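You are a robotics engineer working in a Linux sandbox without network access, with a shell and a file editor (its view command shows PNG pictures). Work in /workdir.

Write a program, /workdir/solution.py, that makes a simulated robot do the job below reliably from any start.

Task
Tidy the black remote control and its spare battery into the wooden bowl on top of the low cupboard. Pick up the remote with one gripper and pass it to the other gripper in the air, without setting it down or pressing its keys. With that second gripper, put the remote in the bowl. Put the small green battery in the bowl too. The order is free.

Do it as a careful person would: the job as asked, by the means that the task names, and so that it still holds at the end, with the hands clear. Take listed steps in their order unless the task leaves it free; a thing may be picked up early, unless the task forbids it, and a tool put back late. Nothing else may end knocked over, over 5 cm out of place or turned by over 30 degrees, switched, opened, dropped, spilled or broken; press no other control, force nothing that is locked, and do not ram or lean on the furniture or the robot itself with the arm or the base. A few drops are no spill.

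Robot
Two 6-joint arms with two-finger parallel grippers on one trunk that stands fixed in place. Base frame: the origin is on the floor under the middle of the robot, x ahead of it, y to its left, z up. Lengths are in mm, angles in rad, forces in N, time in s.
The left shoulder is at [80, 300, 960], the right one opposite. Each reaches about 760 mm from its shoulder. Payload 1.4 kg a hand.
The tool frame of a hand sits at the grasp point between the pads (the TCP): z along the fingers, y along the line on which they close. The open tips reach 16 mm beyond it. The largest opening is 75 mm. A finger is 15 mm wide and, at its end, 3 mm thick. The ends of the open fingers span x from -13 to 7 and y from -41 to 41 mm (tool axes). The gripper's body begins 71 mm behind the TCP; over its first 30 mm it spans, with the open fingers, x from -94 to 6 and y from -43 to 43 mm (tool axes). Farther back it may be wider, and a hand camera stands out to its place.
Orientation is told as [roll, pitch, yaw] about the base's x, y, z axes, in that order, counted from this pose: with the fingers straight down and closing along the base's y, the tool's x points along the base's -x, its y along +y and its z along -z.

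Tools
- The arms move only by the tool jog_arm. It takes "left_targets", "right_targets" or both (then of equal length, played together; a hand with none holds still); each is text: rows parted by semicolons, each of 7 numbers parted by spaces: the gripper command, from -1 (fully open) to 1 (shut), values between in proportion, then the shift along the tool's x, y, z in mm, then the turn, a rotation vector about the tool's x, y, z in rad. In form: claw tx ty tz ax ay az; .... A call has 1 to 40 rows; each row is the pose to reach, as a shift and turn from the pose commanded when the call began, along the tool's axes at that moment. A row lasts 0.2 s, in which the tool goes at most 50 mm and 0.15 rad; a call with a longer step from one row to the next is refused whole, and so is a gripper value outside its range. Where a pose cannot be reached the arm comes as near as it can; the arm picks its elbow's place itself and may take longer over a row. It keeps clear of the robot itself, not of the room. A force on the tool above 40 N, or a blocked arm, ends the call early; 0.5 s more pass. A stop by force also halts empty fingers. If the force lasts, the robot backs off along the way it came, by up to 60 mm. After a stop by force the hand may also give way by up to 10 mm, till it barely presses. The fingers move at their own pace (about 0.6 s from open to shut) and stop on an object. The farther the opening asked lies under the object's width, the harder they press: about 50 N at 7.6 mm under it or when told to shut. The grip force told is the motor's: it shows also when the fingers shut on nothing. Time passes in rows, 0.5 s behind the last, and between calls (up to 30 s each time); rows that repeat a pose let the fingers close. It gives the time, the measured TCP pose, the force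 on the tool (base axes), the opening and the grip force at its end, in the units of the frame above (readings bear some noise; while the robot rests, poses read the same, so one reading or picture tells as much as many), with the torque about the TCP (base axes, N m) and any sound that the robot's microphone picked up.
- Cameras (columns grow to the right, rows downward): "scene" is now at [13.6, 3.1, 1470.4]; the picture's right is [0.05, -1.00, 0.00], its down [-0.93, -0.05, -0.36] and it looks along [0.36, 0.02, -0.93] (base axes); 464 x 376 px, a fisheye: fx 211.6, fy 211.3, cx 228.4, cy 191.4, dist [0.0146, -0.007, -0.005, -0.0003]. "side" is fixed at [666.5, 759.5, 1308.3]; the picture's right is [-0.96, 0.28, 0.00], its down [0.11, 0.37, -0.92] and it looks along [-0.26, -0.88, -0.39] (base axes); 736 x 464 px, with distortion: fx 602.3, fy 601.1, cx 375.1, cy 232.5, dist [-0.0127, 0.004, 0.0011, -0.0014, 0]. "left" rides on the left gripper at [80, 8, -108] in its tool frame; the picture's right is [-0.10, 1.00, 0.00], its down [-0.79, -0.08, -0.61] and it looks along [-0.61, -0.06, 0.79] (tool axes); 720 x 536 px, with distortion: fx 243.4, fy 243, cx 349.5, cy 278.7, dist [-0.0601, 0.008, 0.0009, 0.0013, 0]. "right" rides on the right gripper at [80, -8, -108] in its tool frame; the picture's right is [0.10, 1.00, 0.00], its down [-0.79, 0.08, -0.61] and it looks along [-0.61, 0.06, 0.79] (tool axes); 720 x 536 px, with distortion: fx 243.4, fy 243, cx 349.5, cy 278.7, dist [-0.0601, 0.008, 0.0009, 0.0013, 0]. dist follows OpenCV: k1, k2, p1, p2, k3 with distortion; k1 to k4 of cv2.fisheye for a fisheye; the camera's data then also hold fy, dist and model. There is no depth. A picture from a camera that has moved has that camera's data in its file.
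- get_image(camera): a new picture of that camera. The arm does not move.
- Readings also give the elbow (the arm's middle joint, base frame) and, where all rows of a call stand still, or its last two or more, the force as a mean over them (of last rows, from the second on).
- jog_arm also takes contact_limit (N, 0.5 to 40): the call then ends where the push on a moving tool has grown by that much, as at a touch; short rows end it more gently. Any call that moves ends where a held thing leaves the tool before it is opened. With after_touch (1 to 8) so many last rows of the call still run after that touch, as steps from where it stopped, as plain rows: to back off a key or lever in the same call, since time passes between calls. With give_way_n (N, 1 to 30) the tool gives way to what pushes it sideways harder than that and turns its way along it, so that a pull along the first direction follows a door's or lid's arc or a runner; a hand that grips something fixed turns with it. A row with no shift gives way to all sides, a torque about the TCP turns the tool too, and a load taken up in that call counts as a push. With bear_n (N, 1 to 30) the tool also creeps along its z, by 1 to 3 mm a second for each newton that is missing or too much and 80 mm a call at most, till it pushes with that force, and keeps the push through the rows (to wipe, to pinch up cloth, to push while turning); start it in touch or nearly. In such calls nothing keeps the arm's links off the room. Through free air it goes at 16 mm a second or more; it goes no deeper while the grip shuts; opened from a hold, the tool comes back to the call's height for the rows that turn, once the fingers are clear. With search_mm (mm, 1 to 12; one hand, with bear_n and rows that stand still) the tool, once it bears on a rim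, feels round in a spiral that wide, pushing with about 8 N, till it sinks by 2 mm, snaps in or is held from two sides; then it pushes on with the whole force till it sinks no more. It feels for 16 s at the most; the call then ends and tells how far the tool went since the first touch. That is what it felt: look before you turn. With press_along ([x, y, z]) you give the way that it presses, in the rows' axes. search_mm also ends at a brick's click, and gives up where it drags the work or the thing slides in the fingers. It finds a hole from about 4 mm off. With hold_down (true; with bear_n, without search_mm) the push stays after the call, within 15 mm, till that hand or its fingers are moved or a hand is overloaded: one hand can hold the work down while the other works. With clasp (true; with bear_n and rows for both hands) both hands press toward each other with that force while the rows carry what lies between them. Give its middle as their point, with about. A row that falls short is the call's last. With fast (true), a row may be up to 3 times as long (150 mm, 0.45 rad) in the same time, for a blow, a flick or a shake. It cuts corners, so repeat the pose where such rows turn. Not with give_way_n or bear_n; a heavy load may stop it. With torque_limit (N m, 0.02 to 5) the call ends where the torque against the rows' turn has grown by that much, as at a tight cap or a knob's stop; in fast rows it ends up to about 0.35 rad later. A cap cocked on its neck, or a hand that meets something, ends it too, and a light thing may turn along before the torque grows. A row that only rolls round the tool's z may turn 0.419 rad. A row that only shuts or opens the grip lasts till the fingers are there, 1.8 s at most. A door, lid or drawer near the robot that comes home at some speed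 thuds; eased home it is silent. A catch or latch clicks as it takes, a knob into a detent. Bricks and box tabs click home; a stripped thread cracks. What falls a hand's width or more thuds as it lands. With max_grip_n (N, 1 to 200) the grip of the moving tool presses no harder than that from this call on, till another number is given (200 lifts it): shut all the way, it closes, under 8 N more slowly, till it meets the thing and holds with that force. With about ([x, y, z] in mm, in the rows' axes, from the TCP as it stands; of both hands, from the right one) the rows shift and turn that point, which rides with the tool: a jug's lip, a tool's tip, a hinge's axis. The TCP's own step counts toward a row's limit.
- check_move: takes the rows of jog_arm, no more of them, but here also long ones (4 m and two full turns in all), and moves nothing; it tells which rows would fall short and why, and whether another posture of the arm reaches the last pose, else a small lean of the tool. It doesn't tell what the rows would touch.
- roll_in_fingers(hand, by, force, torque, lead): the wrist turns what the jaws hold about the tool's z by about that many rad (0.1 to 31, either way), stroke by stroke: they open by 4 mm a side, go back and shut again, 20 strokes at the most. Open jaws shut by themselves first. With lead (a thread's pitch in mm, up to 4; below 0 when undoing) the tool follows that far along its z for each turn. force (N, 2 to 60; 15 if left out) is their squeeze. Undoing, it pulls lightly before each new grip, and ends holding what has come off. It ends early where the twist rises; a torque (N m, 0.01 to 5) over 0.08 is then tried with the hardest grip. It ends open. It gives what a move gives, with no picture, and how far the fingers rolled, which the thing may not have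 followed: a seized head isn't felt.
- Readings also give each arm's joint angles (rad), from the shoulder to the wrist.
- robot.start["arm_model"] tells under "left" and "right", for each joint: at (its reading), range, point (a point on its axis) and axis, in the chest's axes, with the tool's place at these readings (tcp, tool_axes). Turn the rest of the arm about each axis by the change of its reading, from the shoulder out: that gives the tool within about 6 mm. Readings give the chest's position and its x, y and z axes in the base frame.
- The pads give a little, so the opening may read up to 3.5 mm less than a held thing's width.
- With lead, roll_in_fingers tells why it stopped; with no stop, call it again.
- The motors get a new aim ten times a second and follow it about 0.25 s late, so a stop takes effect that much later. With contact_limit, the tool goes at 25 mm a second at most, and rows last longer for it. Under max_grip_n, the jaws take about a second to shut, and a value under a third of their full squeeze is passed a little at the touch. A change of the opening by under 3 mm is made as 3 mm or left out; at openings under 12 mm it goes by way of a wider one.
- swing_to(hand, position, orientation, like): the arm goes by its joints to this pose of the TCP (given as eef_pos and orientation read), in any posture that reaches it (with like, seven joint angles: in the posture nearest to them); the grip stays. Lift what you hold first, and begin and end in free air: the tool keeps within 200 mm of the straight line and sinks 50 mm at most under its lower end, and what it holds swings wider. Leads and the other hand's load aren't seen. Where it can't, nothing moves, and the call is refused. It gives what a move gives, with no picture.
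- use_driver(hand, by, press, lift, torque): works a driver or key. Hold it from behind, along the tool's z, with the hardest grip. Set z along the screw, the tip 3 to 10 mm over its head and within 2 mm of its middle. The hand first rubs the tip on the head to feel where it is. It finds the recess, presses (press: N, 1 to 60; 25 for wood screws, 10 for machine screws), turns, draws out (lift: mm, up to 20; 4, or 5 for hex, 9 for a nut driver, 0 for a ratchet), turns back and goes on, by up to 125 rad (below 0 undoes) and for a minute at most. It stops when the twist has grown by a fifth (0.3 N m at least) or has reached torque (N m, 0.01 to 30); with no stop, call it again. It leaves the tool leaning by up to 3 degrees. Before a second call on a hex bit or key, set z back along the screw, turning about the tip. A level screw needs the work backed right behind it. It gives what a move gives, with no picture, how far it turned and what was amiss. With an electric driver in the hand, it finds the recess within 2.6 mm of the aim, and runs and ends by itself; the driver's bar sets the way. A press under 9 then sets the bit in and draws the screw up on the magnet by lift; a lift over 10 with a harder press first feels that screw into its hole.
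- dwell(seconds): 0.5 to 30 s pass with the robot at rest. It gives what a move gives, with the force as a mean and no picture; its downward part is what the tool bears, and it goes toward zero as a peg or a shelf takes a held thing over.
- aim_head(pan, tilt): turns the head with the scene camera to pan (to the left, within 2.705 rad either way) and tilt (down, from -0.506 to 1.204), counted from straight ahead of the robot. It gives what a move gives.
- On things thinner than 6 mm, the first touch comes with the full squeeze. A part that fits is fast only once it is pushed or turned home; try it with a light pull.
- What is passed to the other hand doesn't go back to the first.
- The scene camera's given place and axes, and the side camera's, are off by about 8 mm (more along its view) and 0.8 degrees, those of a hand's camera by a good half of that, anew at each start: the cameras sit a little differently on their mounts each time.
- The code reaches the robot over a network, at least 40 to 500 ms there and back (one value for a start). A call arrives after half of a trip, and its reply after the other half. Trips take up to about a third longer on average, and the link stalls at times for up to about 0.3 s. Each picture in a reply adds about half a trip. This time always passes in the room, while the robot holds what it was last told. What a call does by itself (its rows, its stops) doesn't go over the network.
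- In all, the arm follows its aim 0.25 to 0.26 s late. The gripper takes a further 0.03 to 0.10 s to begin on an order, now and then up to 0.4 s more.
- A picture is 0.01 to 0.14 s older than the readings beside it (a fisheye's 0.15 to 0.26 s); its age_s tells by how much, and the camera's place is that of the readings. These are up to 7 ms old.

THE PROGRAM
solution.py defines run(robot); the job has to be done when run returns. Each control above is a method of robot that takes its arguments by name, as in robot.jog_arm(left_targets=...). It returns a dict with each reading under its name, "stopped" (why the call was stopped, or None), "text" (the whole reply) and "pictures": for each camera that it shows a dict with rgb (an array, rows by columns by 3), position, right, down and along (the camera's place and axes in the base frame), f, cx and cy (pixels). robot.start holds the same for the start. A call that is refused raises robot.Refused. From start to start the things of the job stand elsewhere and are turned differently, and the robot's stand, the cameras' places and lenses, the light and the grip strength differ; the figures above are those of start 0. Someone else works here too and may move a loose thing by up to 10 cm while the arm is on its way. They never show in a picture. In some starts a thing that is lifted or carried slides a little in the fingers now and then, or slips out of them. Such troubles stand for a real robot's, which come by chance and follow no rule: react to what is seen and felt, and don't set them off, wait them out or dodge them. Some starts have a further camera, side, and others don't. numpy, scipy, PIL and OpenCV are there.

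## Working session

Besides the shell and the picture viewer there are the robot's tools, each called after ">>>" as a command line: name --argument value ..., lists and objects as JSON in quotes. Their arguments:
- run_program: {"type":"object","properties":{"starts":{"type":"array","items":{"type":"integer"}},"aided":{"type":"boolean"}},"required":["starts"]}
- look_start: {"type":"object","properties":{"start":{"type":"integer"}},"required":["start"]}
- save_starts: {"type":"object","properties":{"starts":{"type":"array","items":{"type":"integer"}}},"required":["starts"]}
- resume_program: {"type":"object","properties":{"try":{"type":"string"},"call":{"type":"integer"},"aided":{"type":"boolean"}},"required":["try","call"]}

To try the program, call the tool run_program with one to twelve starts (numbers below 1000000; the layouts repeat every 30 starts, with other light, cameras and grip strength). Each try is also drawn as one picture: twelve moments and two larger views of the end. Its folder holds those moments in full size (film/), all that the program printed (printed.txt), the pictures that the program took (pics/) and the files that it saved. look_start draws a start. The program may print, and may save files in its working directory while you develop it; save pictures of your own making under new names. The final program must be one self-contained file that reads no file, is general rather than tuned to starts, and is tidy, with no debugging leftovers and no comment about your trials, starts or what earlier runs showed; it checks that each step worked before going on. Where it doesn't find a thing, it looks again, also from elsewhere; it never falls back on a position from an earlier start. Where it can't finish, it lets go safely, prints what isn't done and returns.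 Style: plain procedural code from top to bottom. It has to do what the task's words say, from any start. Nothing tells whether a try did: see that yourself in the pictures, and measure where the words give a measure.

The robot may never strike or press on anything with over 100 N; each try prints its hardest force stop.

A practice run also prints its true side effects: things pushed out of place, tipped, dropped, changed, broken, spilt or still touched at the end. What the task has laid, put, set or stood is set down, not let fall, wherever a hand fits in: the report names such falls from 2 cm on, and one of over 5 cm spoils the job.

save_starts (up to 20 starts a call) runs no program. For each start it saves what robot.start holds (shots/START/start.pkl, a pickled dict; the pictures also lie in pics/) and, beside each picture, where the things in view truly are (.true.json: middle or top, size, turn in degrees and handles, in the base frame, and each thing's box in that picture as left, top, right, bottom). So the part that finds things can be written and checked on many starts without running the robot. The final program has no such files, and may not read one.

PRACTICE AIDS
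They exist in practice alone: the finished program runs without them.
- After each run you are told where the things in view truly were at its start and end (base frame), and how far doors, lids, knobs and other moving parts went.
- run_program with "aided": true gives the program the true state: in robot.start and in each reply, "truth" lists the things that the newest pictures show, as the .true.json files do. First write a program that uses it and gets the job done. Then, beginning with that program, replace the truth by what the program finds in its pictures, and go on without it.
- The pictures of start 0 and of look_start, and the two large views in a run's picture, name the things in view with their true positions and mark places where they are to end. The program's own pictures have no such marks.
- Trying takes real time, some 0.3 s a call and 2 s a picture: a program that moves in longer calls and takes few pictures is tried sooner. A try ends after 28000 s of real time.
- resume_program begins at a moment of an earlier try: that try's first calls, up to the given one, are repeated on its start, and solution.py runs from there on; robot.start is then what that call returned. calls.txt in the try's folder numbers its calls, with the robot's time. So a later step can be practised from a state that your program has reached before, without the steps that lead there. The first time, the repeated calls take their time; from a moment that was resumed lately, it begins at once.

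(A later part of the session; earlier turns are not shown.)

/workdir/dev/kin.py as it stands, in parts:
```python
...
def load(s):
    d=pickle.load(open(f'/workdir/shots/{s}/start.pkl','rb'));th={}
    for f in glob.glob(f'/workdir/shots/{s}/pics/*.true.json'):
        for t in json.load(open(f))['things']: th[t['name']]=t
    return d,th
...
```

>>> run_program --starts '[1010,1011,1012,1013,1014,1015,1016,1017,1018,1019]'

```text
start 1010: the program ran to its end; ended at 122 s after 74 calls; force stops 0; side effects: none; picture: runs/037_start1010/film.png
truly, at the start (base frame, mm): remote control middle [621.0, -167.0, 809.0], turned 169.0 degrees; wooden salad bowl middle [503.0, 238.0, 855.0], turned 22.0 degrees; rechargeable battery middle [455.0, 1.0, 807.0], turned -89.0 degrees; remote control power key middle [608.0, -232.0, 820.0], slid to -0.0 (shut 0.0, open 2.0); remote control channel key middle [615.0, -198.0, 820.0], slid to -0.0 (shut 0.0, open 2.0); remote control volume up key middle [621.0, -165.0, 820.0], slid to -0.0 (shut 0.0, open 2.0); left games cupboard drawer middle [493.0, 375.0, 671.0], slid to 0.0 (shut 0.0, open 300.0); remote control volume down key middle [628.0, -132.0, 820.0], slid to -0.0 (shut 0.0, open 2.0); right games cupboard drawer middle [493.0, -75.0, 671.0], slid to 0.0 (shut 0.0, open 300.0); slate coaster middle [676.0, 448.0, 809.0], turned -93.0 degrees; slate coaster middle [675.0, 451.0, 803.0], turned -90.0 degrees
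truly, at the end (base frame, mm): remote control middle [500.0, 234.0, 882.0], turned -64.0 degrees; wooden salad bowl middle [503.0, 238.0, 855.0], turned 22.0 degrees; rechargeable battery middle [502.0, 228.0, 815.0], turned -51.0 degrees; remote control volume down key middle [470.0, 219.0, 898.0], slid to -0.0 (shut 0.0, open 2.0); remote control volume up key middle [500.0, 234.0, 894.0], slid to -0.0 (shut 0.0, open 2.0); remote control channel key middle [530.0, 249.0, 890.0], slid to -0.0 (shut 0.0, open 2.0); remote control power key middle [560.0, 264.0, 886.0], slid to -0.0 (shut 0.0, open 2.0); left games cupboard drawer middle [493.0, 375.0, 671.0], slid to 0.0 (shut 0.0, open 300.0); slate coaster middle [676.0, 448.0, 809.0], turned -93.0 degrees
truly, parts that move: remote control power key slides from 0 (shut) to 2 (open) mm: -0 at the start, -0 to -0 on the way, -0 at the end; remote control channel key slides from 0 (shut) to 2 (open) mm: -0 at the start, -0 to -0 on the way, -0 at the end; remote control volume up key slides from 0 (shut) to 2 (open) mm: -0 at the start, -0 to -0 on the way, -0 at the end; left games cupboard drawer slides from 0 (shut) to 300 (open) mm: 0 at the start, 0 to 0 on the way, 0 at the end; remote control volume down key slides from 0 (shut) to 2 (open) mm: -0 at the start, -0 to -0 on the way, -0 at the end; right games cupboard drawer slides from 0 (shut) to 300 (open) mm: 0 at the start, 0 to 0 on the way, 0 at the end; lounge blind slat 29 turns from -75 (shut) to 75 (open) degrees: -22 at the start, -22 to -22 on the way, -22 at the end; lounge blind slat 28 turns from -75 (shut) to 75 (open) degrees: -22 at the start, -22 to -22 on the way, -22 at the end
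The remote is in the bowl.
The battery is in the bowl.

start 1011: the program ran to its end; ended at 118 s after 73 calls; force stops 0; side effects: none; picture: runs/037_start1011/film.png
truly, at the start (base frame, mm): remote control middle [524.0, -180.0, 809.0], turned -148.0 degrees; wooden salad bowl middle [413.0, 263.0, 855.0], turned 180.0 degrees; rechargeable battery middle [383.0, 75.0, 807.0], turned -77.0 degrees; remote control channel key middle [541.0, -207.0, 820.0], slid to -0.0 (shut 0.0, open 2.0); remote control power key middle [559.0, -236.0, 820.0], slid to -0.0 (shut 0.0, open 2.0); remote control volume up key middle [523.0, -178.0, 820.0], slid to -0.0 (shut 0.0, open 2.0); slate coaster middle [541.0, 398.0, 809.0], turned -93.0 degrees; remote control volume down key middle [505.0, -149.0, 820.0], slid to -0.0 (shut 0.0, open 2.0); left games cupboard drawer middle [443.0, 325.0, 671.0], slid to 0.0 (shut 0.0, open 300.0); right games cupboard drawer middle [443.0, -125.0, 671.0], slid to 0.0 (shut 0.0, open 300.0); film disc middle [593.0, 511.0, 801.0], turned -180.0 degrees
truly, at the end (base frame, mm): remote control middle [409.0, 265.0, 882.0], turned 33.0 degrees; wooden salad bowl middle [412.0, 263.0, 855.0], turned 179.0 degrees; rechargeable battery middle [406.0, 256.0, 815.0], turned 1.0 degrees; remote control power key middle [375.0, 319.0, 901.0], slid to -0.0 (shut 0.0, open 2.0); remote control channel key middle [393.0, 291.0, 897.0], slid to -0.0 (shut 0.0, open 2.0); remote control volume up key middle [412.0, 262.0, 893.0], slid to -0.0 (shut 0.0, open 2.0); remote control volume down key middle [430.0, 234.0, 889.0], slid to -0.0 (shut 0.0, open 2.0); slate coaster middle [541.0, 398.0, 809.0], turned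 -93.0 degrees; slate coaster middle [540.0, 401.0, 803.0], turned -90.0 degrees; left games cupboard drawer middle [443.0, 325.0, 671.0], slid to 0.0 (shut 0.0, open 300.0); film disc middle [593.0, 511.0, 801.0], turned -180.0 degrees; right games cupboard drawer middle [443.0, -125.0, 671.0], slid to 0.0 (shut 0.0, open 300.0)
truly, parts that move: remote control channel key slides from 0 (shut) to 2 (open) mm: -0 at the start, -0 to -0 on the way, -0 at the end; remote control power key slides from 0 (shut) to 2 (open) mm: -0 at the start, -0 to -0 on the way, -0 at the end; remote control volume up key slides from 0 (shut) to 2 (open) mm: -0 at the start, -0 to -0 on the way, -0 at the end; remote control volume down key slides from 0 (shut) to 2 (open) mm: -0 at the start, -0 to -0 on the way, -0 at the end; left games cupboard drawer slides from 0 (shut) to 300 (open) mm: 0 at the start, 0 to 0 on the way, 0 at the end; right games cupboard drawer slides from 0 (shut) to 300 (open) mm: 0 at the start, 0 to 0 on the way, 0 at the end; lounge blind slat 29 turns from -75 (shut) to 75 (open) degrees: -22 at the start, -22 to -22 on the way, -22 at the end; lounge blind slat 28 turns from -75 (shut) to 75 (open) degrees: -22 at the start, -22 to -22 on the way, -22 at the end
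The remote is in the bowl.
The battery is in the bowl.

start 1012: the program ran to its end; ended at 162 s after 92 calls; force stops 0; side effects: none; picture: runs/037_start1012/film.png
truly, at the start (base frame, mm): remote control middle [563.0, -251.0, 809.0], turned -172.0 degrees; wooden salad bowl middle [505.0, 194.0, 855.0], turned 180.0 degrees; rechargeable battery middle [421.0, -115.0, 807.0], turned -55.0 degrees; remote control channel key middle [567.0, -283.0, 820.0], slid to -0.0 (shut 0.0, open 2.0); remote control volume up key middle [563.0, -249.0, 820.0], slid to -0.0 (shut 0.0, open 2.0); remote control power key middle [572.0, -316.0, 820.0], slid to -0.0 (shut 0.0, open 2.0); remote control volume down key middle [558.0, -215.0, 820.0], slid to -0.0 (shut 0.0, open 2.0); left games cupboard drawer middle [493.0, 325.0, 671.0], slid to 0.0 (shut 0.0, open 300.0); right games cupboard drawer middle [493.0, -125.0, 671.0], slid to 0.0 (shut 0.0, open 300.0); slate coaster middle [633.0, 330.0, 809.0], turned -93.0 degrees; slate coaster middle [632.0, 333.0, 803.0], turned -90.0 degrees; film disc middle [685.0, 442.0, 801.0], turned -180.0 degrees
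truly, at the end (base frame, mm): remote control middle [506.0, 198.0, 883.0], turned 24.0 degrees; wooden salad bowl middle [505.0, 194.0, 855.0], turned -180.0 degrees; rechargeable battery middle [494.0, 186.0, 815.0], turned 140.0 degrees; remote control power key middle [479.0, 257.0, 900.0], slid to -0.0 (shut 0.0, open 2.0); remote control channel key middle [493.0, 226.0, 897.0], slid to -0.0 (shut 0.0, open 2.0); remote control volume up key middle [507.0, 195.0, 894.0], slid to -0.0 (shut 0.0, open 2.0); remote control volume down key middle [521.0, 164.0, 890.0], slid to -0.0 (shut 0.0, open 2.0); left games cupboard drawer middle [493.0, 325.0, 671.0], slid to 0.0 (shut 0.0, open 300.0); slate coaster middle [633.0, 330.0, 809.0], turned -93.0 degrees; slate coaster middle [632.0, 333.0, 803.0], turned -90.0 degrees; film disc middle [685.0, 442.0, 801.0], turned -180.0 degrees
truly, parts that move: remote control channel key slides from 0 (shut) to 2 (open) mm: -0 at the start, -0 to -0 on the way, -0 at the end; remote control volume up key slides from 0 (shut) to 2 (open) mm: -0 at the start, -0 to -0 on the way, -0 at the end; remote control power key slides from 0 (shut) to 2 (open) mm: -0 at the start, -0 to -0 on the way, -0 at the end; remote control volume down key slides from 0 (shut) to 2 (open) mm: -0 at the start, -0 to -0 on the way, -0 at the end; left games cupboard drawer slides from 0 (shut) to 300 (open) mm: 0 at the start, 0 to 0 on the way, 0 at the end; right games cupboard drawer slides from 0 (shut) to 300 (open) mm: 0 at the start, 0 to 0 on the way, 0 at the end; lounge blind slat 29 turns from -75 (shut) to 75 (open) degrees: -22 at the start, -22 to -22 on the way, -22 at the end; lounge blind slat 28 turns from -75 (shut) to 75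 (open) degrees: -22 at the start, -22 to -22 on the way, -22 at the end
The remote is in the bowl.
The battery is in the bowl.

start 1013: the program ran to its end; ended at 123 s after 69 calls; force stops 0; side effects: none; picture: runs/037_start1013/film.png
truly, at the start (base frame, mm): remote control middle [660.0, -236.0, 809.0], turned 142.0 degrees; wooden salad bowl middle [517.0, 377.0, 855.0], turned -80.0 degrees; rechargeable battery middle [496.0, 21.0, 807.0], turned -63.0 degrees; remote control power key middle [619.0, -288.0, 820.0], slid to -0.0 (shut 0.0, open 2.0); remote control channel key middle [640.0, -261.0, 820.0], slid to -0.0 (shut 0.0, open 2.0); remote control volume up key middle [661.0, -234.0, 820.0], slid to -0.0 (shut 0.0, open 2.0); remote control volume down key middle [682.0, -208.0, 820.0], slid to -0.0 (shut 0.0, open 2.0); left games cupboard drawer middle [543.0, 375.0, 671.0], slid to 0.0 (shut 0.0, open 300.0); right games cupboard drawer middle [543.0, -75.0, 671.0], slid to 0.0 (shut 0.0, open 300.0); slate coaster middle [711.0, 448.0, 809.0], turned -93.0 degrees; slate coaster middle [710.0, 451.0, 803.0], turned -90.0 degrees
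truly, at the end (base frame, mm): remote control middle [516.0, 374.0, 882.0], turned -72.0 degrees; wooden salad bowl middle [517.0, 377.0, 855.0], turned -80.0 degrees; rechargeable battery middle [502.0, 371.0, 815.0], turned -59.0 degrees; remote control volume down key middle [483.0, 363.0, 896.0], slid to -0.0 (shut 0.0, open 2.0); remote control volume up key middle [515.0, 374.0, 894.0], slid to -0.0 (shut 0.0, open 2.0); remote control channel key middle [547.0, 384.0, 892.0], slid to -0.0 (shut 0.0, open 2.0); remote control power key middle [579.0, 395.0, 890.0], slid to -0.0 (shut 0.0, open 2.0); left games cupboard drawer middle [543.0, 375.0, 671.0], slid to 0.0 (shut 0.0, open 300.0); slate coaster middle [711.0, 448.0, 809.0], turned -93.0 degrees; slate coaster middle [710.0, 451.0, 803.0], turned -90.0 degrees
truly, parts that move: remote control power key slides from 0 (shut) to 2 (open) mm: -0 at the start, -0 to -0 on the way, -0 at the end; remote control channel key slides from 0 (shut) to 2 (open) mm: -0 at the start, -0 to -0 on the way, -0 at the end; remote control volume up key slides from 0 (shut) to 2 (open) mm: -0 at the start, -0 to -0 on the way, -0 at the end; remote control volume down key slides from 0 (shut) to 2 (open) mm: -0 at the start, -0 to -0 on the way, -0 at the end; left games cupboard drawer slides from 0 (shut) to 300 (open) mm: 0 at the start, 0 to 0 on the way, 0 at the end; right games cupboard drawer slides from 0 (shut) to 300 (open) mm: 0 at the start, 0 to 0 on the way, 0 at the end
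The remote is in the bowl.
The battery is in the bowl.

start 1014: the program ran to its end; ended at 128 s after 77 calls; force stops 0; side effects: none; picture: runs/037_start1014/film.png
truly, at the start (base frame, mm): remote control middle [448.0, -249.0, 809.0], turned 110.0 degrees; wooden salad bowl middle [506.0, 179.0, 855.0], turned -18.0 degrees; rechargeable battery middle [522.0, -57.0, 807.0], turned 148.0 degrees; remote control power key middle [386.0, -272.0, 820.0], slid to -0.0 (shut 0.0, open 2.0); remote control channel key middle [418.0, -260.0, 820.0], slid to -0.0 (shut 0.0, open 2.0); remote control volume up key middle [450.0, -248.0, 820.0], slid to -0.0 (shut 0.0, open 2.0); remote control volume down key middle [482.0, -237.0, 820.0], slid to -0.0 (shut 0.0, open 2.0); left games cupboard drawer middle [493.0, 325.0, 671.0], slid to 0.0 (shut 0.0, open 300.0); right games cupboard drawer middle [493.0, -125.0, 671.0], slid to 0.0 (shut 0.0, open 300.0); slate coaster middle [581.0, 398.0, 809.0], turned -93.0 degrees; slate coaster middle [580.0, 401.0, 803.0], turned -90.0 degrees
truly, at the end (base frame, mm): remote control middle [504.0, 180.0, 882.0], turned -79.0 degrees; wooden salad bowl middle [506.0, 179.0, 855.0], turned -18.0 degrees; rechargeable battery middle [476.0, 187.0, 815.0], turned -15.0 degrees; remote control volume down key middle [470.0, 172.0, 896.0], slid to -0.0 (shut 0.0, open 2.0); remote control volume up key middle [503.0, 179.0, 894.0], slid to -0.0 (shut 0.0, open 2.0); slate coaster middle [581.0, 398.0, 809.0], turned -93.0 degrees; remote control channel key middle [536.0, 186.0, 891.0], slid to -0.0 (shut 0.0, open 2.0); slate coaster middle [580.0, 401.0, 803.0], turned -90.0 degrees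; remote control power key middle [569.0, 193.0, 889.0], slid to -0.0 (shut 0.0, open 2.0); left games cupboard drawer middle [493.0, 325.0, 671.0], slid to 0.0 (shut 0.0, open 300.0); film disc middle [633.0, 511.0, 801.0], turned -180.0 degrees
truly, parts that move: remote control power key slides from 0 (shut) to 2 (open) mm: -0 at the start, -0 to -0 on the way, -0 at the end; remote control channel key slides from 0 (shut) to 2 (open) mm: -0 at the start, -0 to -0 on the way, -0 at the end; remote control volume up key slides from 0 (shut) to 2 (open) mm: -0 at the start, -0 to -0 on the way, -0 at the end; remote control volume down key slides from 0 (shut) to 2 (open) mm: -0 at the start, -0 to -0 on the way, -0 at the end; left games cupboard drawer slides from 0 (shut) to 300 (open) mm: 0 at the start, 0 to 0 on the way, 0 at the end; right games cupboard drawer slides from 0 (shut) to 300 (open) mm: 0 at the start, 0 to 0 on the way, 0 at the end; lounge blind slat 29 turns from -75 (shut) to 75 (open) degrees: -22 at the start, -22 to -22 on the way, -22 at the end; lounge blind slat 28 turns from -75 (shut) to 75 (open) degrees: -22 at the start, -22 to -22 on the way, -22 at the end
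The remote is in the bowl.
The battery is in the bowl.

start 1015: the program ran to its end; ended at 119 s after 73 calls; force stops 0; side effects: none; picture: runs/037_start1015/film.png
truly, at the start (base frame, mm): remote control middle [472.0, -101.0, 809.0], turned 64.0 degrees; wooden salad bowl middle [435.0, 263.0, 855.0], turned 180.0 degrees; rechargeable battery middle [421.0, 104.0, 807.0], turned 78.0 degrees; slate coaster middle [563.0, 398.0, 809.0], turned -93.0 degrees; slate coaster middle [562.0, 401.0, 803.0], turned -90.0 degrees; remote control volume down key middle [504.0, -117.0, 820.0], slid to -0.0 (shut 0.0, open 2.0); remote control volume up key middle [474.0, -102.0, 820.0], slid to -0.0 (shut 0.0, open 2.0); remote control channel key middle [443.0, -87.0, 820.0], slid to -0.0 (shut 0.0, open 2.0); left games cupboard drawer middle [493.0, 325.0, 671.0], slid to 0.0 (shut 0.0, open 300.0); remote control power key middle [413.0, -72.0, 820.0], slid to -0.0 (shut 0.0, open 2.0); right games cupboard drawer middle [493.0, -125.0, 671.0], slid to 0.0 (shut 0.0, open 300.0); film disc middle [615.0, 511.0, 801.0], turned -180.0 degrees
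truly, at the end (base frame, mm): remote control middle [432.0, 263.0, 882.0], turned -81.0 degrees; wooden salad bowl middle [435.0, 263.0, 855.0], turned 180.0 degrees; rechargeable battery middle [437.0, 277.0, 815.0], turned -16.0 degrees; remote control volume down key middle [398.0, 257.0, 897.0], slid to -0.0 (shut 0.0, open 2.0); remote control volume up key middle [431.0, 262.0, 893.0], slid to -0.0 (shut 0.0, open 2.0); remote control channel key middle [465.0, 268.0, 890.0], slid to -0.0 (shut 0.0, open 2.0); remote control power key middle [498.0, 273.0, 886.0], slid to -0.0 (shut 0.0, open 2.0); slate coaster middle [563.0, 398.0, 809.0], turned -93.0 degrees; slate coaster middle [562.0, 401.0, 803.0], turned -90.0 degrees; left games cupboard drawer middle [493.0, 325.0, 671.0], slid to 0.0 (shut 0.0, open 300.0); film disc middle [615.0, 511.0, 801.0], turned -180.0 degrees
truly, parts that move: remote control volume down key slides from 0 (shut) to 2 (open) mm: -0 at the start, -0 to -0 on the way, -0 at the end; remote control volume up key slides from 0 (shut) to 2 (open) mm: -0 at the start, -0 to -0 on the way, -0 at the end; remote control channel key slides from 0 (shut) to 2 (open) mm: -0 at the start, -0 to -0 on the way, -0 at the end; left games cupboard drawer slides from 0 (shut) to 300 (open) mm: 0 at the start, 0 to 0 on the way, 0 at the end; remote control power key slides from 0 (shut) to 2 (open) mm: -0 at the start, -0 to -0 on the way, -0 at the end; right games cupboard drawer slides from 0 (shut) to 300 (open) mm: 0 at the start, 0 to 0 on the way, 0 at the end
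The remote is in the bowl.
The battery is in the bowl.

start 1016: the program ran to its end; ended at 143 s after 72 calls; force stops 0; side effects: none; picture: runs/037_start1016/film.png
truly, at the start (base frame, mm): remote control middle [558.0, -141.0, 809.0], turned 74.0 degrees; wooden salad bowl middle [619.0, 191.0, 855.0], turned -89.0 degrees; rechargeable battery middle [606.0, 13.0, 807.0], turned 133.0 degrees; remote control power key middle [494.0, -123.0, 820.0], slid to -0.0 (shut 0.0, open 2.0); remote control channel key middle [527.0, -132.0, 820.0], slid to -0.0 (shut 0.0, open 2.0); left games cupboard drawer middle [493.0, 325.0, 671.0], slid to 0.0 (shut 0.0, open 300.0); remote control volume up key middle [560.0, -142.0, 820.0], slid to -0.0 (shut 0.0, open 2.0); remote control volume down key middle [593.0, -151.0, 820.0], slid to -0.0 (shut 0.0, open 2.0); right games cupboard drawer middle [493.0, -125.0, 671.0], slid to 0.0 (shut 0.0, open 300.0); slate coaster middle [672.0, 398.0, 809.0], turned -93.0 degrees; slate coaster middle [671.0, 401.0, 803.0], turned -90.0 degrees; film disc middle [724.0, 511.0, 801.0], turned -180.0 degrees
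truly, at the end (base frame, mm): remote control middle [619.0, 194.0, 882.0], turned -104.0 degrees; wooden salad bowl middle [616.0, 188.0, 855.0], turned -94.0 degrees; rechargeable battery middle [601.0, 206.0, 815.0], turned -17.0 degrees; remote control volume down key middle [583.0, 202.0, 892.0], slid to -0.0 (shut 0.0, open 2.0); left games cupboard drawer middle [493.0, 325.0, 671.0], slid to 0.0 (shut 0.0, open 300.0); remote control volume up key middle [616.0, 193.0, 894.0], slid to -0.0 (shut 0.0, open 2.0); slate coaster middle [672.0, 398.0, 809.0], turned -93.0 degrees; slate coaster middle [671.0, 401.0, 803.0], turned -90.0 degrees; remote control channel key middle [649.0, 185.0, 895.0], slid to -0.0 (shut 0.0, open 2.0); remote control power key middle [682.0, 177.0, 896.0], slid to -0.0 (shut 0.0, open 2.0)
truly, parts that move: remote control power key slides from 0 (shut) to 2 (open) mm: -0 at the start, -0 to -0 on the way, -0 at the end; remote control channel key slides from 0 (shut) to 2 (open) mm: -0 at the start, -0 to -0 on the way, -0 at the end; left games cupboard drawer slides from 0 (shut) to 300 (open) mm: 0 at the start, 0 to 0 on the way, 0 at the end; remote control volume up key slides from 0 (shut) to 2 (open) mm: -0 at the start, -0 to -0 on the way, -0 at the end; remote control volume down key slides from 0 (shut) to 2 (open) mm: -0 at the start, -0 to -0 on the way, -0 at the end; right games cupboard drawer slides from 0 (shut) to 300 (open) mm: 0 at the start, 0 to 0 on the way, 0 at the end; lounge blind slat 28 turns from -75 (shut) to 75 (open) degrees: -22 at the start, -22 to -22 on the way, -22 at the end; lounge blind slat 29 turns from -75 (shut) to 75 (open) degrees: -22 at the start, -22 to -22 on the way, -22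 at the end
The remote is in the bowl.
The battery is in the bowl.

start 1017: the program ran to its end; ended at 194 s after 118 calls; force stops 0; side effects: none; picture: runs/037_start1017/film.png
truly, at the start (base frame, mm): remote control middle [496.0, -197.0, 809.0], turned 7.0 degrees; wooden salad bowl middle [621.0, 179.0, 855.0], turned 84.0 degrees; rechargeable battery middle [509.0, -64.0, 807.0], turned 62.0 degrees; remote control volume down key middle [500.0, -233.0, 820.0], slid to -0.0 (shut 0.0, open 2.0); remote control volume up key middle [496.0, -199.0, 820.0], slid to -0.0 (shut 0.0, open 2.0); remote control channel key middle [492.0, -165.0, 820.0], slid to -0.0 (shut 0.0, open 2.0); remote control power key middle [488.0, -131.0, 820.0], slid to -0.0 (shut 0.0, open 2.0); left games cupboard drawer middle [543.0, 375.0, 671.0], slid to 0.0 (shut 0.0, open 300.0); slate coaster middle [683.0, 375.0, 809.0], turned -93.0 degrees; slate coaster middle [682.0, 378.0, 803.0], turned -90.0 degrees; right games cupboard drawer middle [543.0, -75.0, 671.0], slid to 0.0 (shut 0.0, open 300.0); film disc middle [735.0, 487.0, 801.0], turned -180.0 degrees
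truly, at the end (base frame, mm): remote control middle [619.0, 178.0, 882.0], turned 84.0 degrees; wooden salad bowl middle [621.0, 179.0, 855.0], turned 84.0 degrees; rechargeable battery middle [608.0, 165.0, 815.0], turned -36.0 degrees; remote control power key middle [554.0, 186.0, 899.0], slid to -0.0 (shut 0.0, open 2.0); remote control channel key middle [588.0, 182.0, 896.0], slid to -0.0 (shut 0.0, open 2.0); left games cupboard drawer middle [543.0, 375.0, 671.0], slid to 0.0 (shut 0.0, open 300.0); remote control volume up key middle [622.0, 179.0, 893.0], slid to -0.0 (shut 0.0, open 2.0); slate coaster middle [683.0, 375.0, 809.0], turned -93.0 degrees; slate coaster middle [682.0, 378.0, 803.0], turned -90.0 degrees; remote control volume down key middle [655.0, 175.0, 891.0], slid to -0.0 (shut 0.0, open 2.0)
truly, parts that move: remote control volume down key slides from 0 (shut) to 2 (open) mm: -0 at the start, -0 to -0 on the way, -0 at the end; remote control volume up key slides from 0 (shut) to 2 (open) mm: -0 at the start, -0 to -0 on the way, -0 at the end; remote control channel key slides from 0 (shut) to 2 (open) mm: -0 at the start, -0 to -0 on the way, -0 at the end; remote control power key slides from 0 (shut) to 2 (open) mm: -0 at the start, -0 to -0 on the way, -0 at the end; left games cupboard drawer slides from 0 (shut) to 300 (open) mm: 0 at the start, 0 to 0 on the way, 0 at the end; right games cupboard drawer slides from 0 (shut) to 300 (open) mm: 0 at the start, 0 to 0 on the way, 0 at the end; lounge blind slat 29 turns from -75 (shut) to 75 (open) degrees: -22 at the start, -22 to -22 on the way, -22 at the end; lounge blind slat 28 turns from -75 (shut) to 75 (open) degrees: -22 at the start, -22 to -22 on the way, -22 at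 the end
Setback: stopped in row 5 (right hand): the held thing left the tool; the commanded pose is now the measured one
Setback: stopped in row 5 (right hand): the held thing left the tool; the commanded pose is now the measured one
The remote is in the bowl.
The battery is in the bowl.

start 1018: the program ran to its end; ended at 119 s after 74 calls; force stops 0; side effects: none; picture: runs/037_start1018/film.png
truly, at the start (base frame, mm): remote control middle [390.0, -278.0, 809.0], turned -5.0 degrees; wooden salad bowl middle [452.0, 212.0, 855.0], turned -86.0 degrees; rechargeable battery middle [435.0, 60.0, 807.0], turned 111.0 degrees; remote control volume down key middle [387.0, -314.0, 820.0], slid to -0.0 (shut 0.0, open 2.0); remote control volume up key middle [390.0, -280.0, 820.0], slid to -0.0 (shut 0.0, open 2.0); remote control channel key middle [393.0, -246.0, 820.0], slid to -0.0 (shut 0.0, open 2.0); remote control power key middle [396.0, -212.0, 820.0], slid to -0.0 (shut 0.0, open 2.0); left games cupboard drawer middle [443.0, 325.0, 671.0], slid to 0.0 (shut 0.0, open 300.0); slate coaster middle [628.0, 398.0, 809.0], turned -93.0 degrees; slate coaster middle [627.0, 401.0, 803.0], turned -90.0 degrees; right games cupboard drawer middle [443.0, -125.0, 671.0], slid to 0.0 (shut 0.0, open 300.0); film disc middle [680.0, 511.0, 801.0], turned -180.0 degrees
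truly, at the end (base frame, mm): remote control middle [448.0, 217.0, 882.0], turned 81.0 degrees; wooden salad bowl middle [452.0, 212.0, 855.0], turned -86.0 degrees; rechargeable battery middle [459.0, 210.0, 815.0], turned 155.0 degrees; remote control power key middle [385.0, 224.0, 905.0], slid to -0.0 (shut 0.0, open 2.0); remote control channel key middle [418.0, 220.0, 899.0], slid to -0.0 (shut 0.0, open 2.0); remote control volume up key middle [452.0, 215.0, 893.0], slid to -0.0 (shut 0.0, open 2.0); remote control volume down key middle [485.0, 211.0, 887.0], slid to -0.0 (shut 0.0, open 2.0); left games cupboard drawer middle [443.0, 325.0, 671.0], slid to 0.0 (shut 0.0, open 300.0); slate coaster middle [628.0, 398.0, 809.0], turned -93.0 degrees; slate coaster middle [627.0, 401.0, 803.0], turned -90.0 degrees; film disc middle [680.0, 511.0, 801.0], turned -180.0 degrees; right games cupboard drawer middle [443.0, -125.0, 671.0], slid to 0.0 (shut 0.0, open 300.0)
truly, parts that move: remote control volume down key slides from 0 (shut) to 2 (open) mm: -0 at the start, -0 to -0 on the way, -0 at the end; remote control volume up key slides from 0 (shut) to 2 (open) mm: -0 at the start, -0 to -0 on the way, -0 at the end; remote control channel key slides from 0 (shut) to 2 (open) mm: -0 at the start, -0 to -0 on the way, -0 at the end; remote control power key slides from 0 (shut) to 2 (open) mm: -0 at the start, -0 to -0 on the way, -0 at the end; left games cupboard drawer slides from 0 (shut) to 300 (open) mm: 0 at the start, 0 to 0 on the way, 0 at the end; right games cupboard drawer slides from 0 (shut) to 300 (open) mm: 0 at the start, 0 to 0 on the way, 0 at the end; lounge blind slat 29 turns from -75 (shut) to 75 (open) degrees: -22 at the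 start, -22 to -22 on the way, -22 at the end; lounge blind slat 28 turns from -75 (shut) to 75 (open) degrees: -22 at the start, -22 to -22 on the way, -22 at the end
The remote is in the bowl.
The battery is in the bowl.

start 1019: the program ran to its end; ended at 155 s after 95 calls; force stops 0; side effects: none; picture: runs/037_start1019/film.png
truly, at the start (base frame, mm): remote control middle [558.0, -198.0, 809.0], turned -78.0 degrees; wooden salad bowl middle [440.0, 269.0, 855.0], turned 179.0 degrees; rechargeable battery middle [598.0, -86.0, 807.0], turned 176.0 degrees; remote control volume down key middle [523.0, -205.0, 820.0], slid to -0.0 (shut 0.0, open 2.0); remote control volume up key middle [556.0, -198.0, 820.0], slid to -0.0 (shut 0.0, open 2.0); remote control channel key middle [589.0, -192.0, 820.0], slid to -0.0 (shut 0.0, open 2.0); left games cupboard drawer middle [493.0, 375.0, 671.0], slid to 0.0 (shut 0.0, open 300.0); remote control power key middle [623.0, -185.0, 820.0], slid to -0.0 (shut 0.0, open 2.0); right games cupboard drawer middle [493.0, -75.0, 671.0], slid to 0.0 (shut 0.0, open 300.0); slate coaster middle [682.0, 448.0, 809.0], turned -93.0 degrees; slate coaster middle [681.0, 451.0, 803.0], turned -90.0 degrees; film disc middle [734.0, 561.0, 801.0], turned -180.0 degrees
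truly, at the end (base frame, mm): remote control middle [440.0, 272.0, 883.0], turned 50.0 degrees; wooden salad bowl middle [440.0, 269.0, 855.0], turned 179.0 degrees; rechargeable battery middle [427.0, 258.0, 815.0], turned 132.0 degrees; remote control power key middle [390.0, 313.0, 898.0], slid to -0.0 (shut 0.0, open 2.0); remote control channel key middle [416.0, 291.0, 896.0], slid to -0.0 (shut 0.0, open 2.0); remote control volume up key middle [442.0, 270.0, 894.0], slid to -0.0 (shut 0.0, open 2.0); remote control volume down key middle [468.0, 248.0, 892.0], slid to -0.0 (shut 0.0, open 2.0); left games cupboard drawer middle [493.0, 375.0, 671.0], slid to 0.0 (shut 0.0, open 300.0); slate coaster middle [682.0, 448.0, 809.0], turned -93.0 degrees; slate coaster middle [681.0, 451.0, 803.0], turned -90.0 degrees
truly, parts that move: remote control volume down key slides from 0 (shut) to 2 (open) mm: -0 at the start, -0 to -0 on the way, -0 at the end; remote control volume up key slides from 0 (shut) to 2 (open) mm: -0 at the start, -0 to -0 on the way, -0 at the end; remote control channel key slides from 0 (shut) to 2 (open) mm: -0 at the start, -0 to -0 on the way, -0 at the end; left games cupboard drawer slides from 0 (shut) to 300 (open) mm: 0 at the start, 0 to 0 on the way, 0 at the end; remote control power key slides from 0 (shut) to 2 (open) mm: -0 at the start, -0 to -0 on the way, -0 at the end; right games cupboard drawer slides from 0 (shut) to 300 (open) mm: 0 at the start, 0 to 0 on the way, 0 at the end
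The remote is in the bowl.
The battery is in the bowl.
```

```bash
cd /workdir; cp solution.py dev/solution_037.py; ls runs/037_start1017/pics | tr '\n' ' '; cat runs/037_start1017/pics/$(ls runs/037_start1017/pics | grep left.json | tail -1) 2>/dev/null | head -c 400; grep -n get_image runs/037_start1010/calls.txt | tr '\n' ';'
```

```text
000_left.json 000_left.png 000_right.json 000_right.png 000_scene.json 000_scene.png 000_side.json 000_side.png 011_scene.json 011_scene.png 015_left.json 015_left.png 018_left.json 018_left.png 022_left.json 022_left.png 026_left.json 026_left.png 037_left.json 037_left.png 044_left.json 044_left.png 049_right.json 049_right.png 053_right.json 053_right.png 057_right.json 057_right.png 075_scene.json 075_scene.png 078_right.json 078_right.png 082_right.json 082_right.png 086_right.json 086_right.png 103_scene.json 103_scene.png 106_right.json 106_right.png 110_right.json 110_right.png 113_right.json 113_right.png 125_left.json 125_left.png 127_left.json 127_left.png 136_left.json 136_left.png 137_left.json 137_left.png 144_left.json 144_left.png {"position": [456.0, 212.6, 1035.9], "right": [0.2249, 0.9744, 0.0006], "down": [0.4416, -0.1026, 0.8913], "along": [0.8686, -0.2002, -0.4533], "f": 243.4, "cx": 349.5, "cy": 278.7, "fy": 243.0, "dist": [-0.0601, 0.008, 0.0009, 0.0013, 0], "model": "radial", "age_s": 0.046}9:9 12.6 s get_image;12:12 18.5 s get_image;15:15 23.2 s get_image;18:18 27.2 s get_image;21:21 30.6 s get_image;29:29 43.7 s get_image;35:35 53.5 s get_image;39:39 61.1 s get_image;42:42 65.9 s get_image;45:45 68.8 s get_image;55:55 86.4 s get_image;57:57 89.0 s get_image;64:64 106.5 s get_image;66:66 109.9 s get_image;67:67 110.4 s get_image;73:73 119.2 s get_image;
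```

View /workdir/runs/037_start1017/film.png

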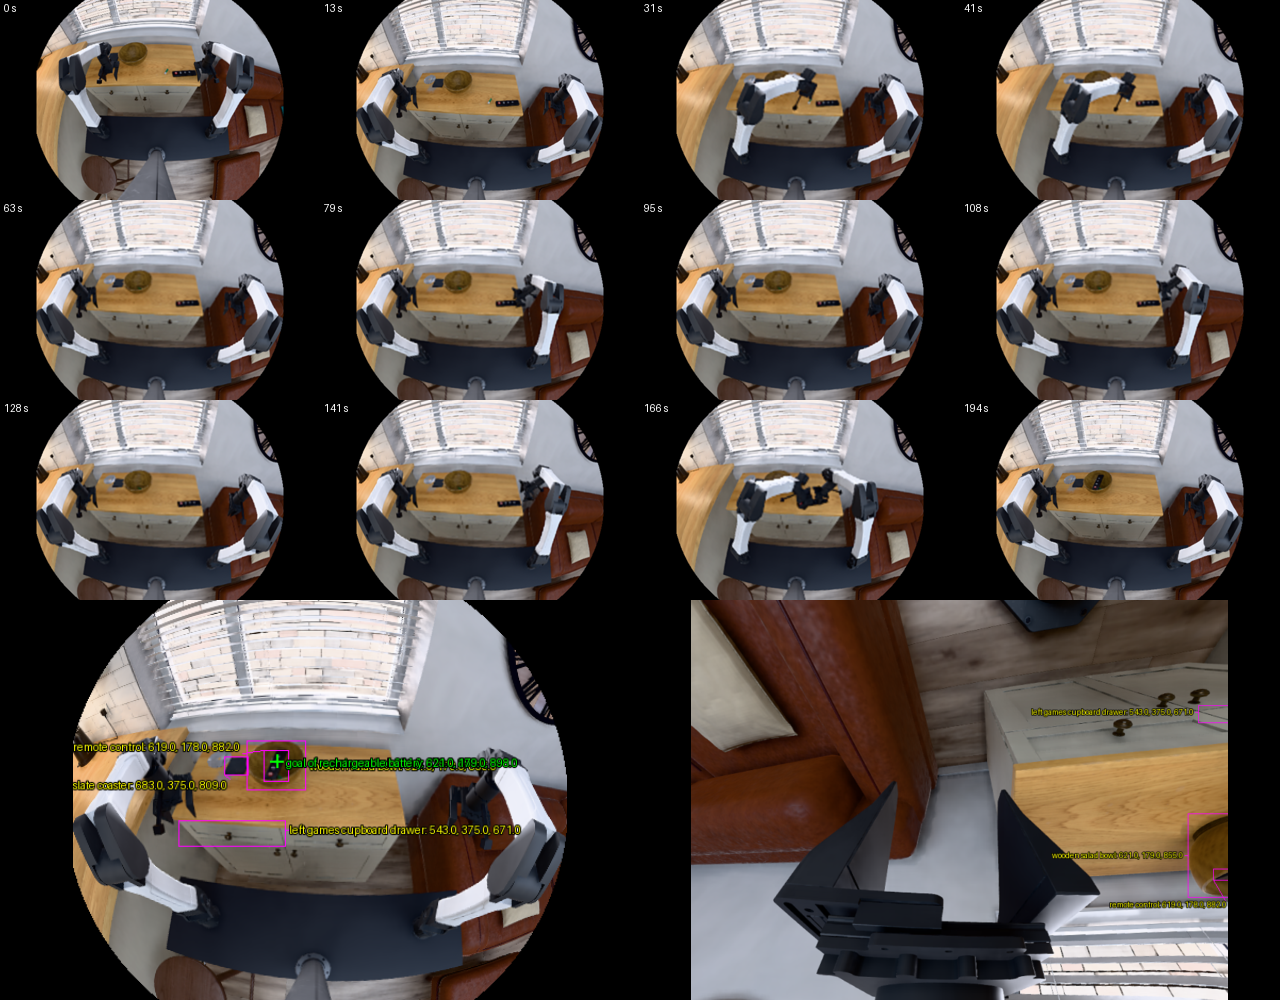

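```bash
cd /workdir/dev; cat > t86.py <<'E'
import sys,glob,json,cv2,numpy as np,os
rows=[]
for d in sorted(glob.glob('/workdir/runs/'+sys.argv[1])):
    fs=sorted(glob.glob(d+'/pics/*_left.png')); lastR=sorted(glob.glob(d+'/pics/*_right.png'))[-1]
    after=[f for f in fs if os.path.basename(f)>os.path.basename(lastR)]
    pos=[json.load(open(f[:-3]+'json'))['position'] for f in after]
    k=min(range(max(len(after)-3,1)),key=lambda i:pos[i][2])
    t=[cv2.resize(cv2.imread(f)[20:500,110:610],(200,192),interpolation=cv2.INTER_AREA) for f in (after[k],after[-2],after[-1])]
    t=np.hstack(t); t=np.clip(255*(t/255.)**0.7,0,255).astype(np.uint8)
    cv2.putText(t,d[-4:],(4,16),0,0.55,(0,255,255),2); rows.append(t)
while len(rows)%2: rows.append(rows[0]*0)
cv2.imwrite('a.png',np.vstack([np.hstack(rows[i:i+2]) for i in range(0,len(rows),2)]))
E
python t86.py '037_*'
```

```text
(no output)
```

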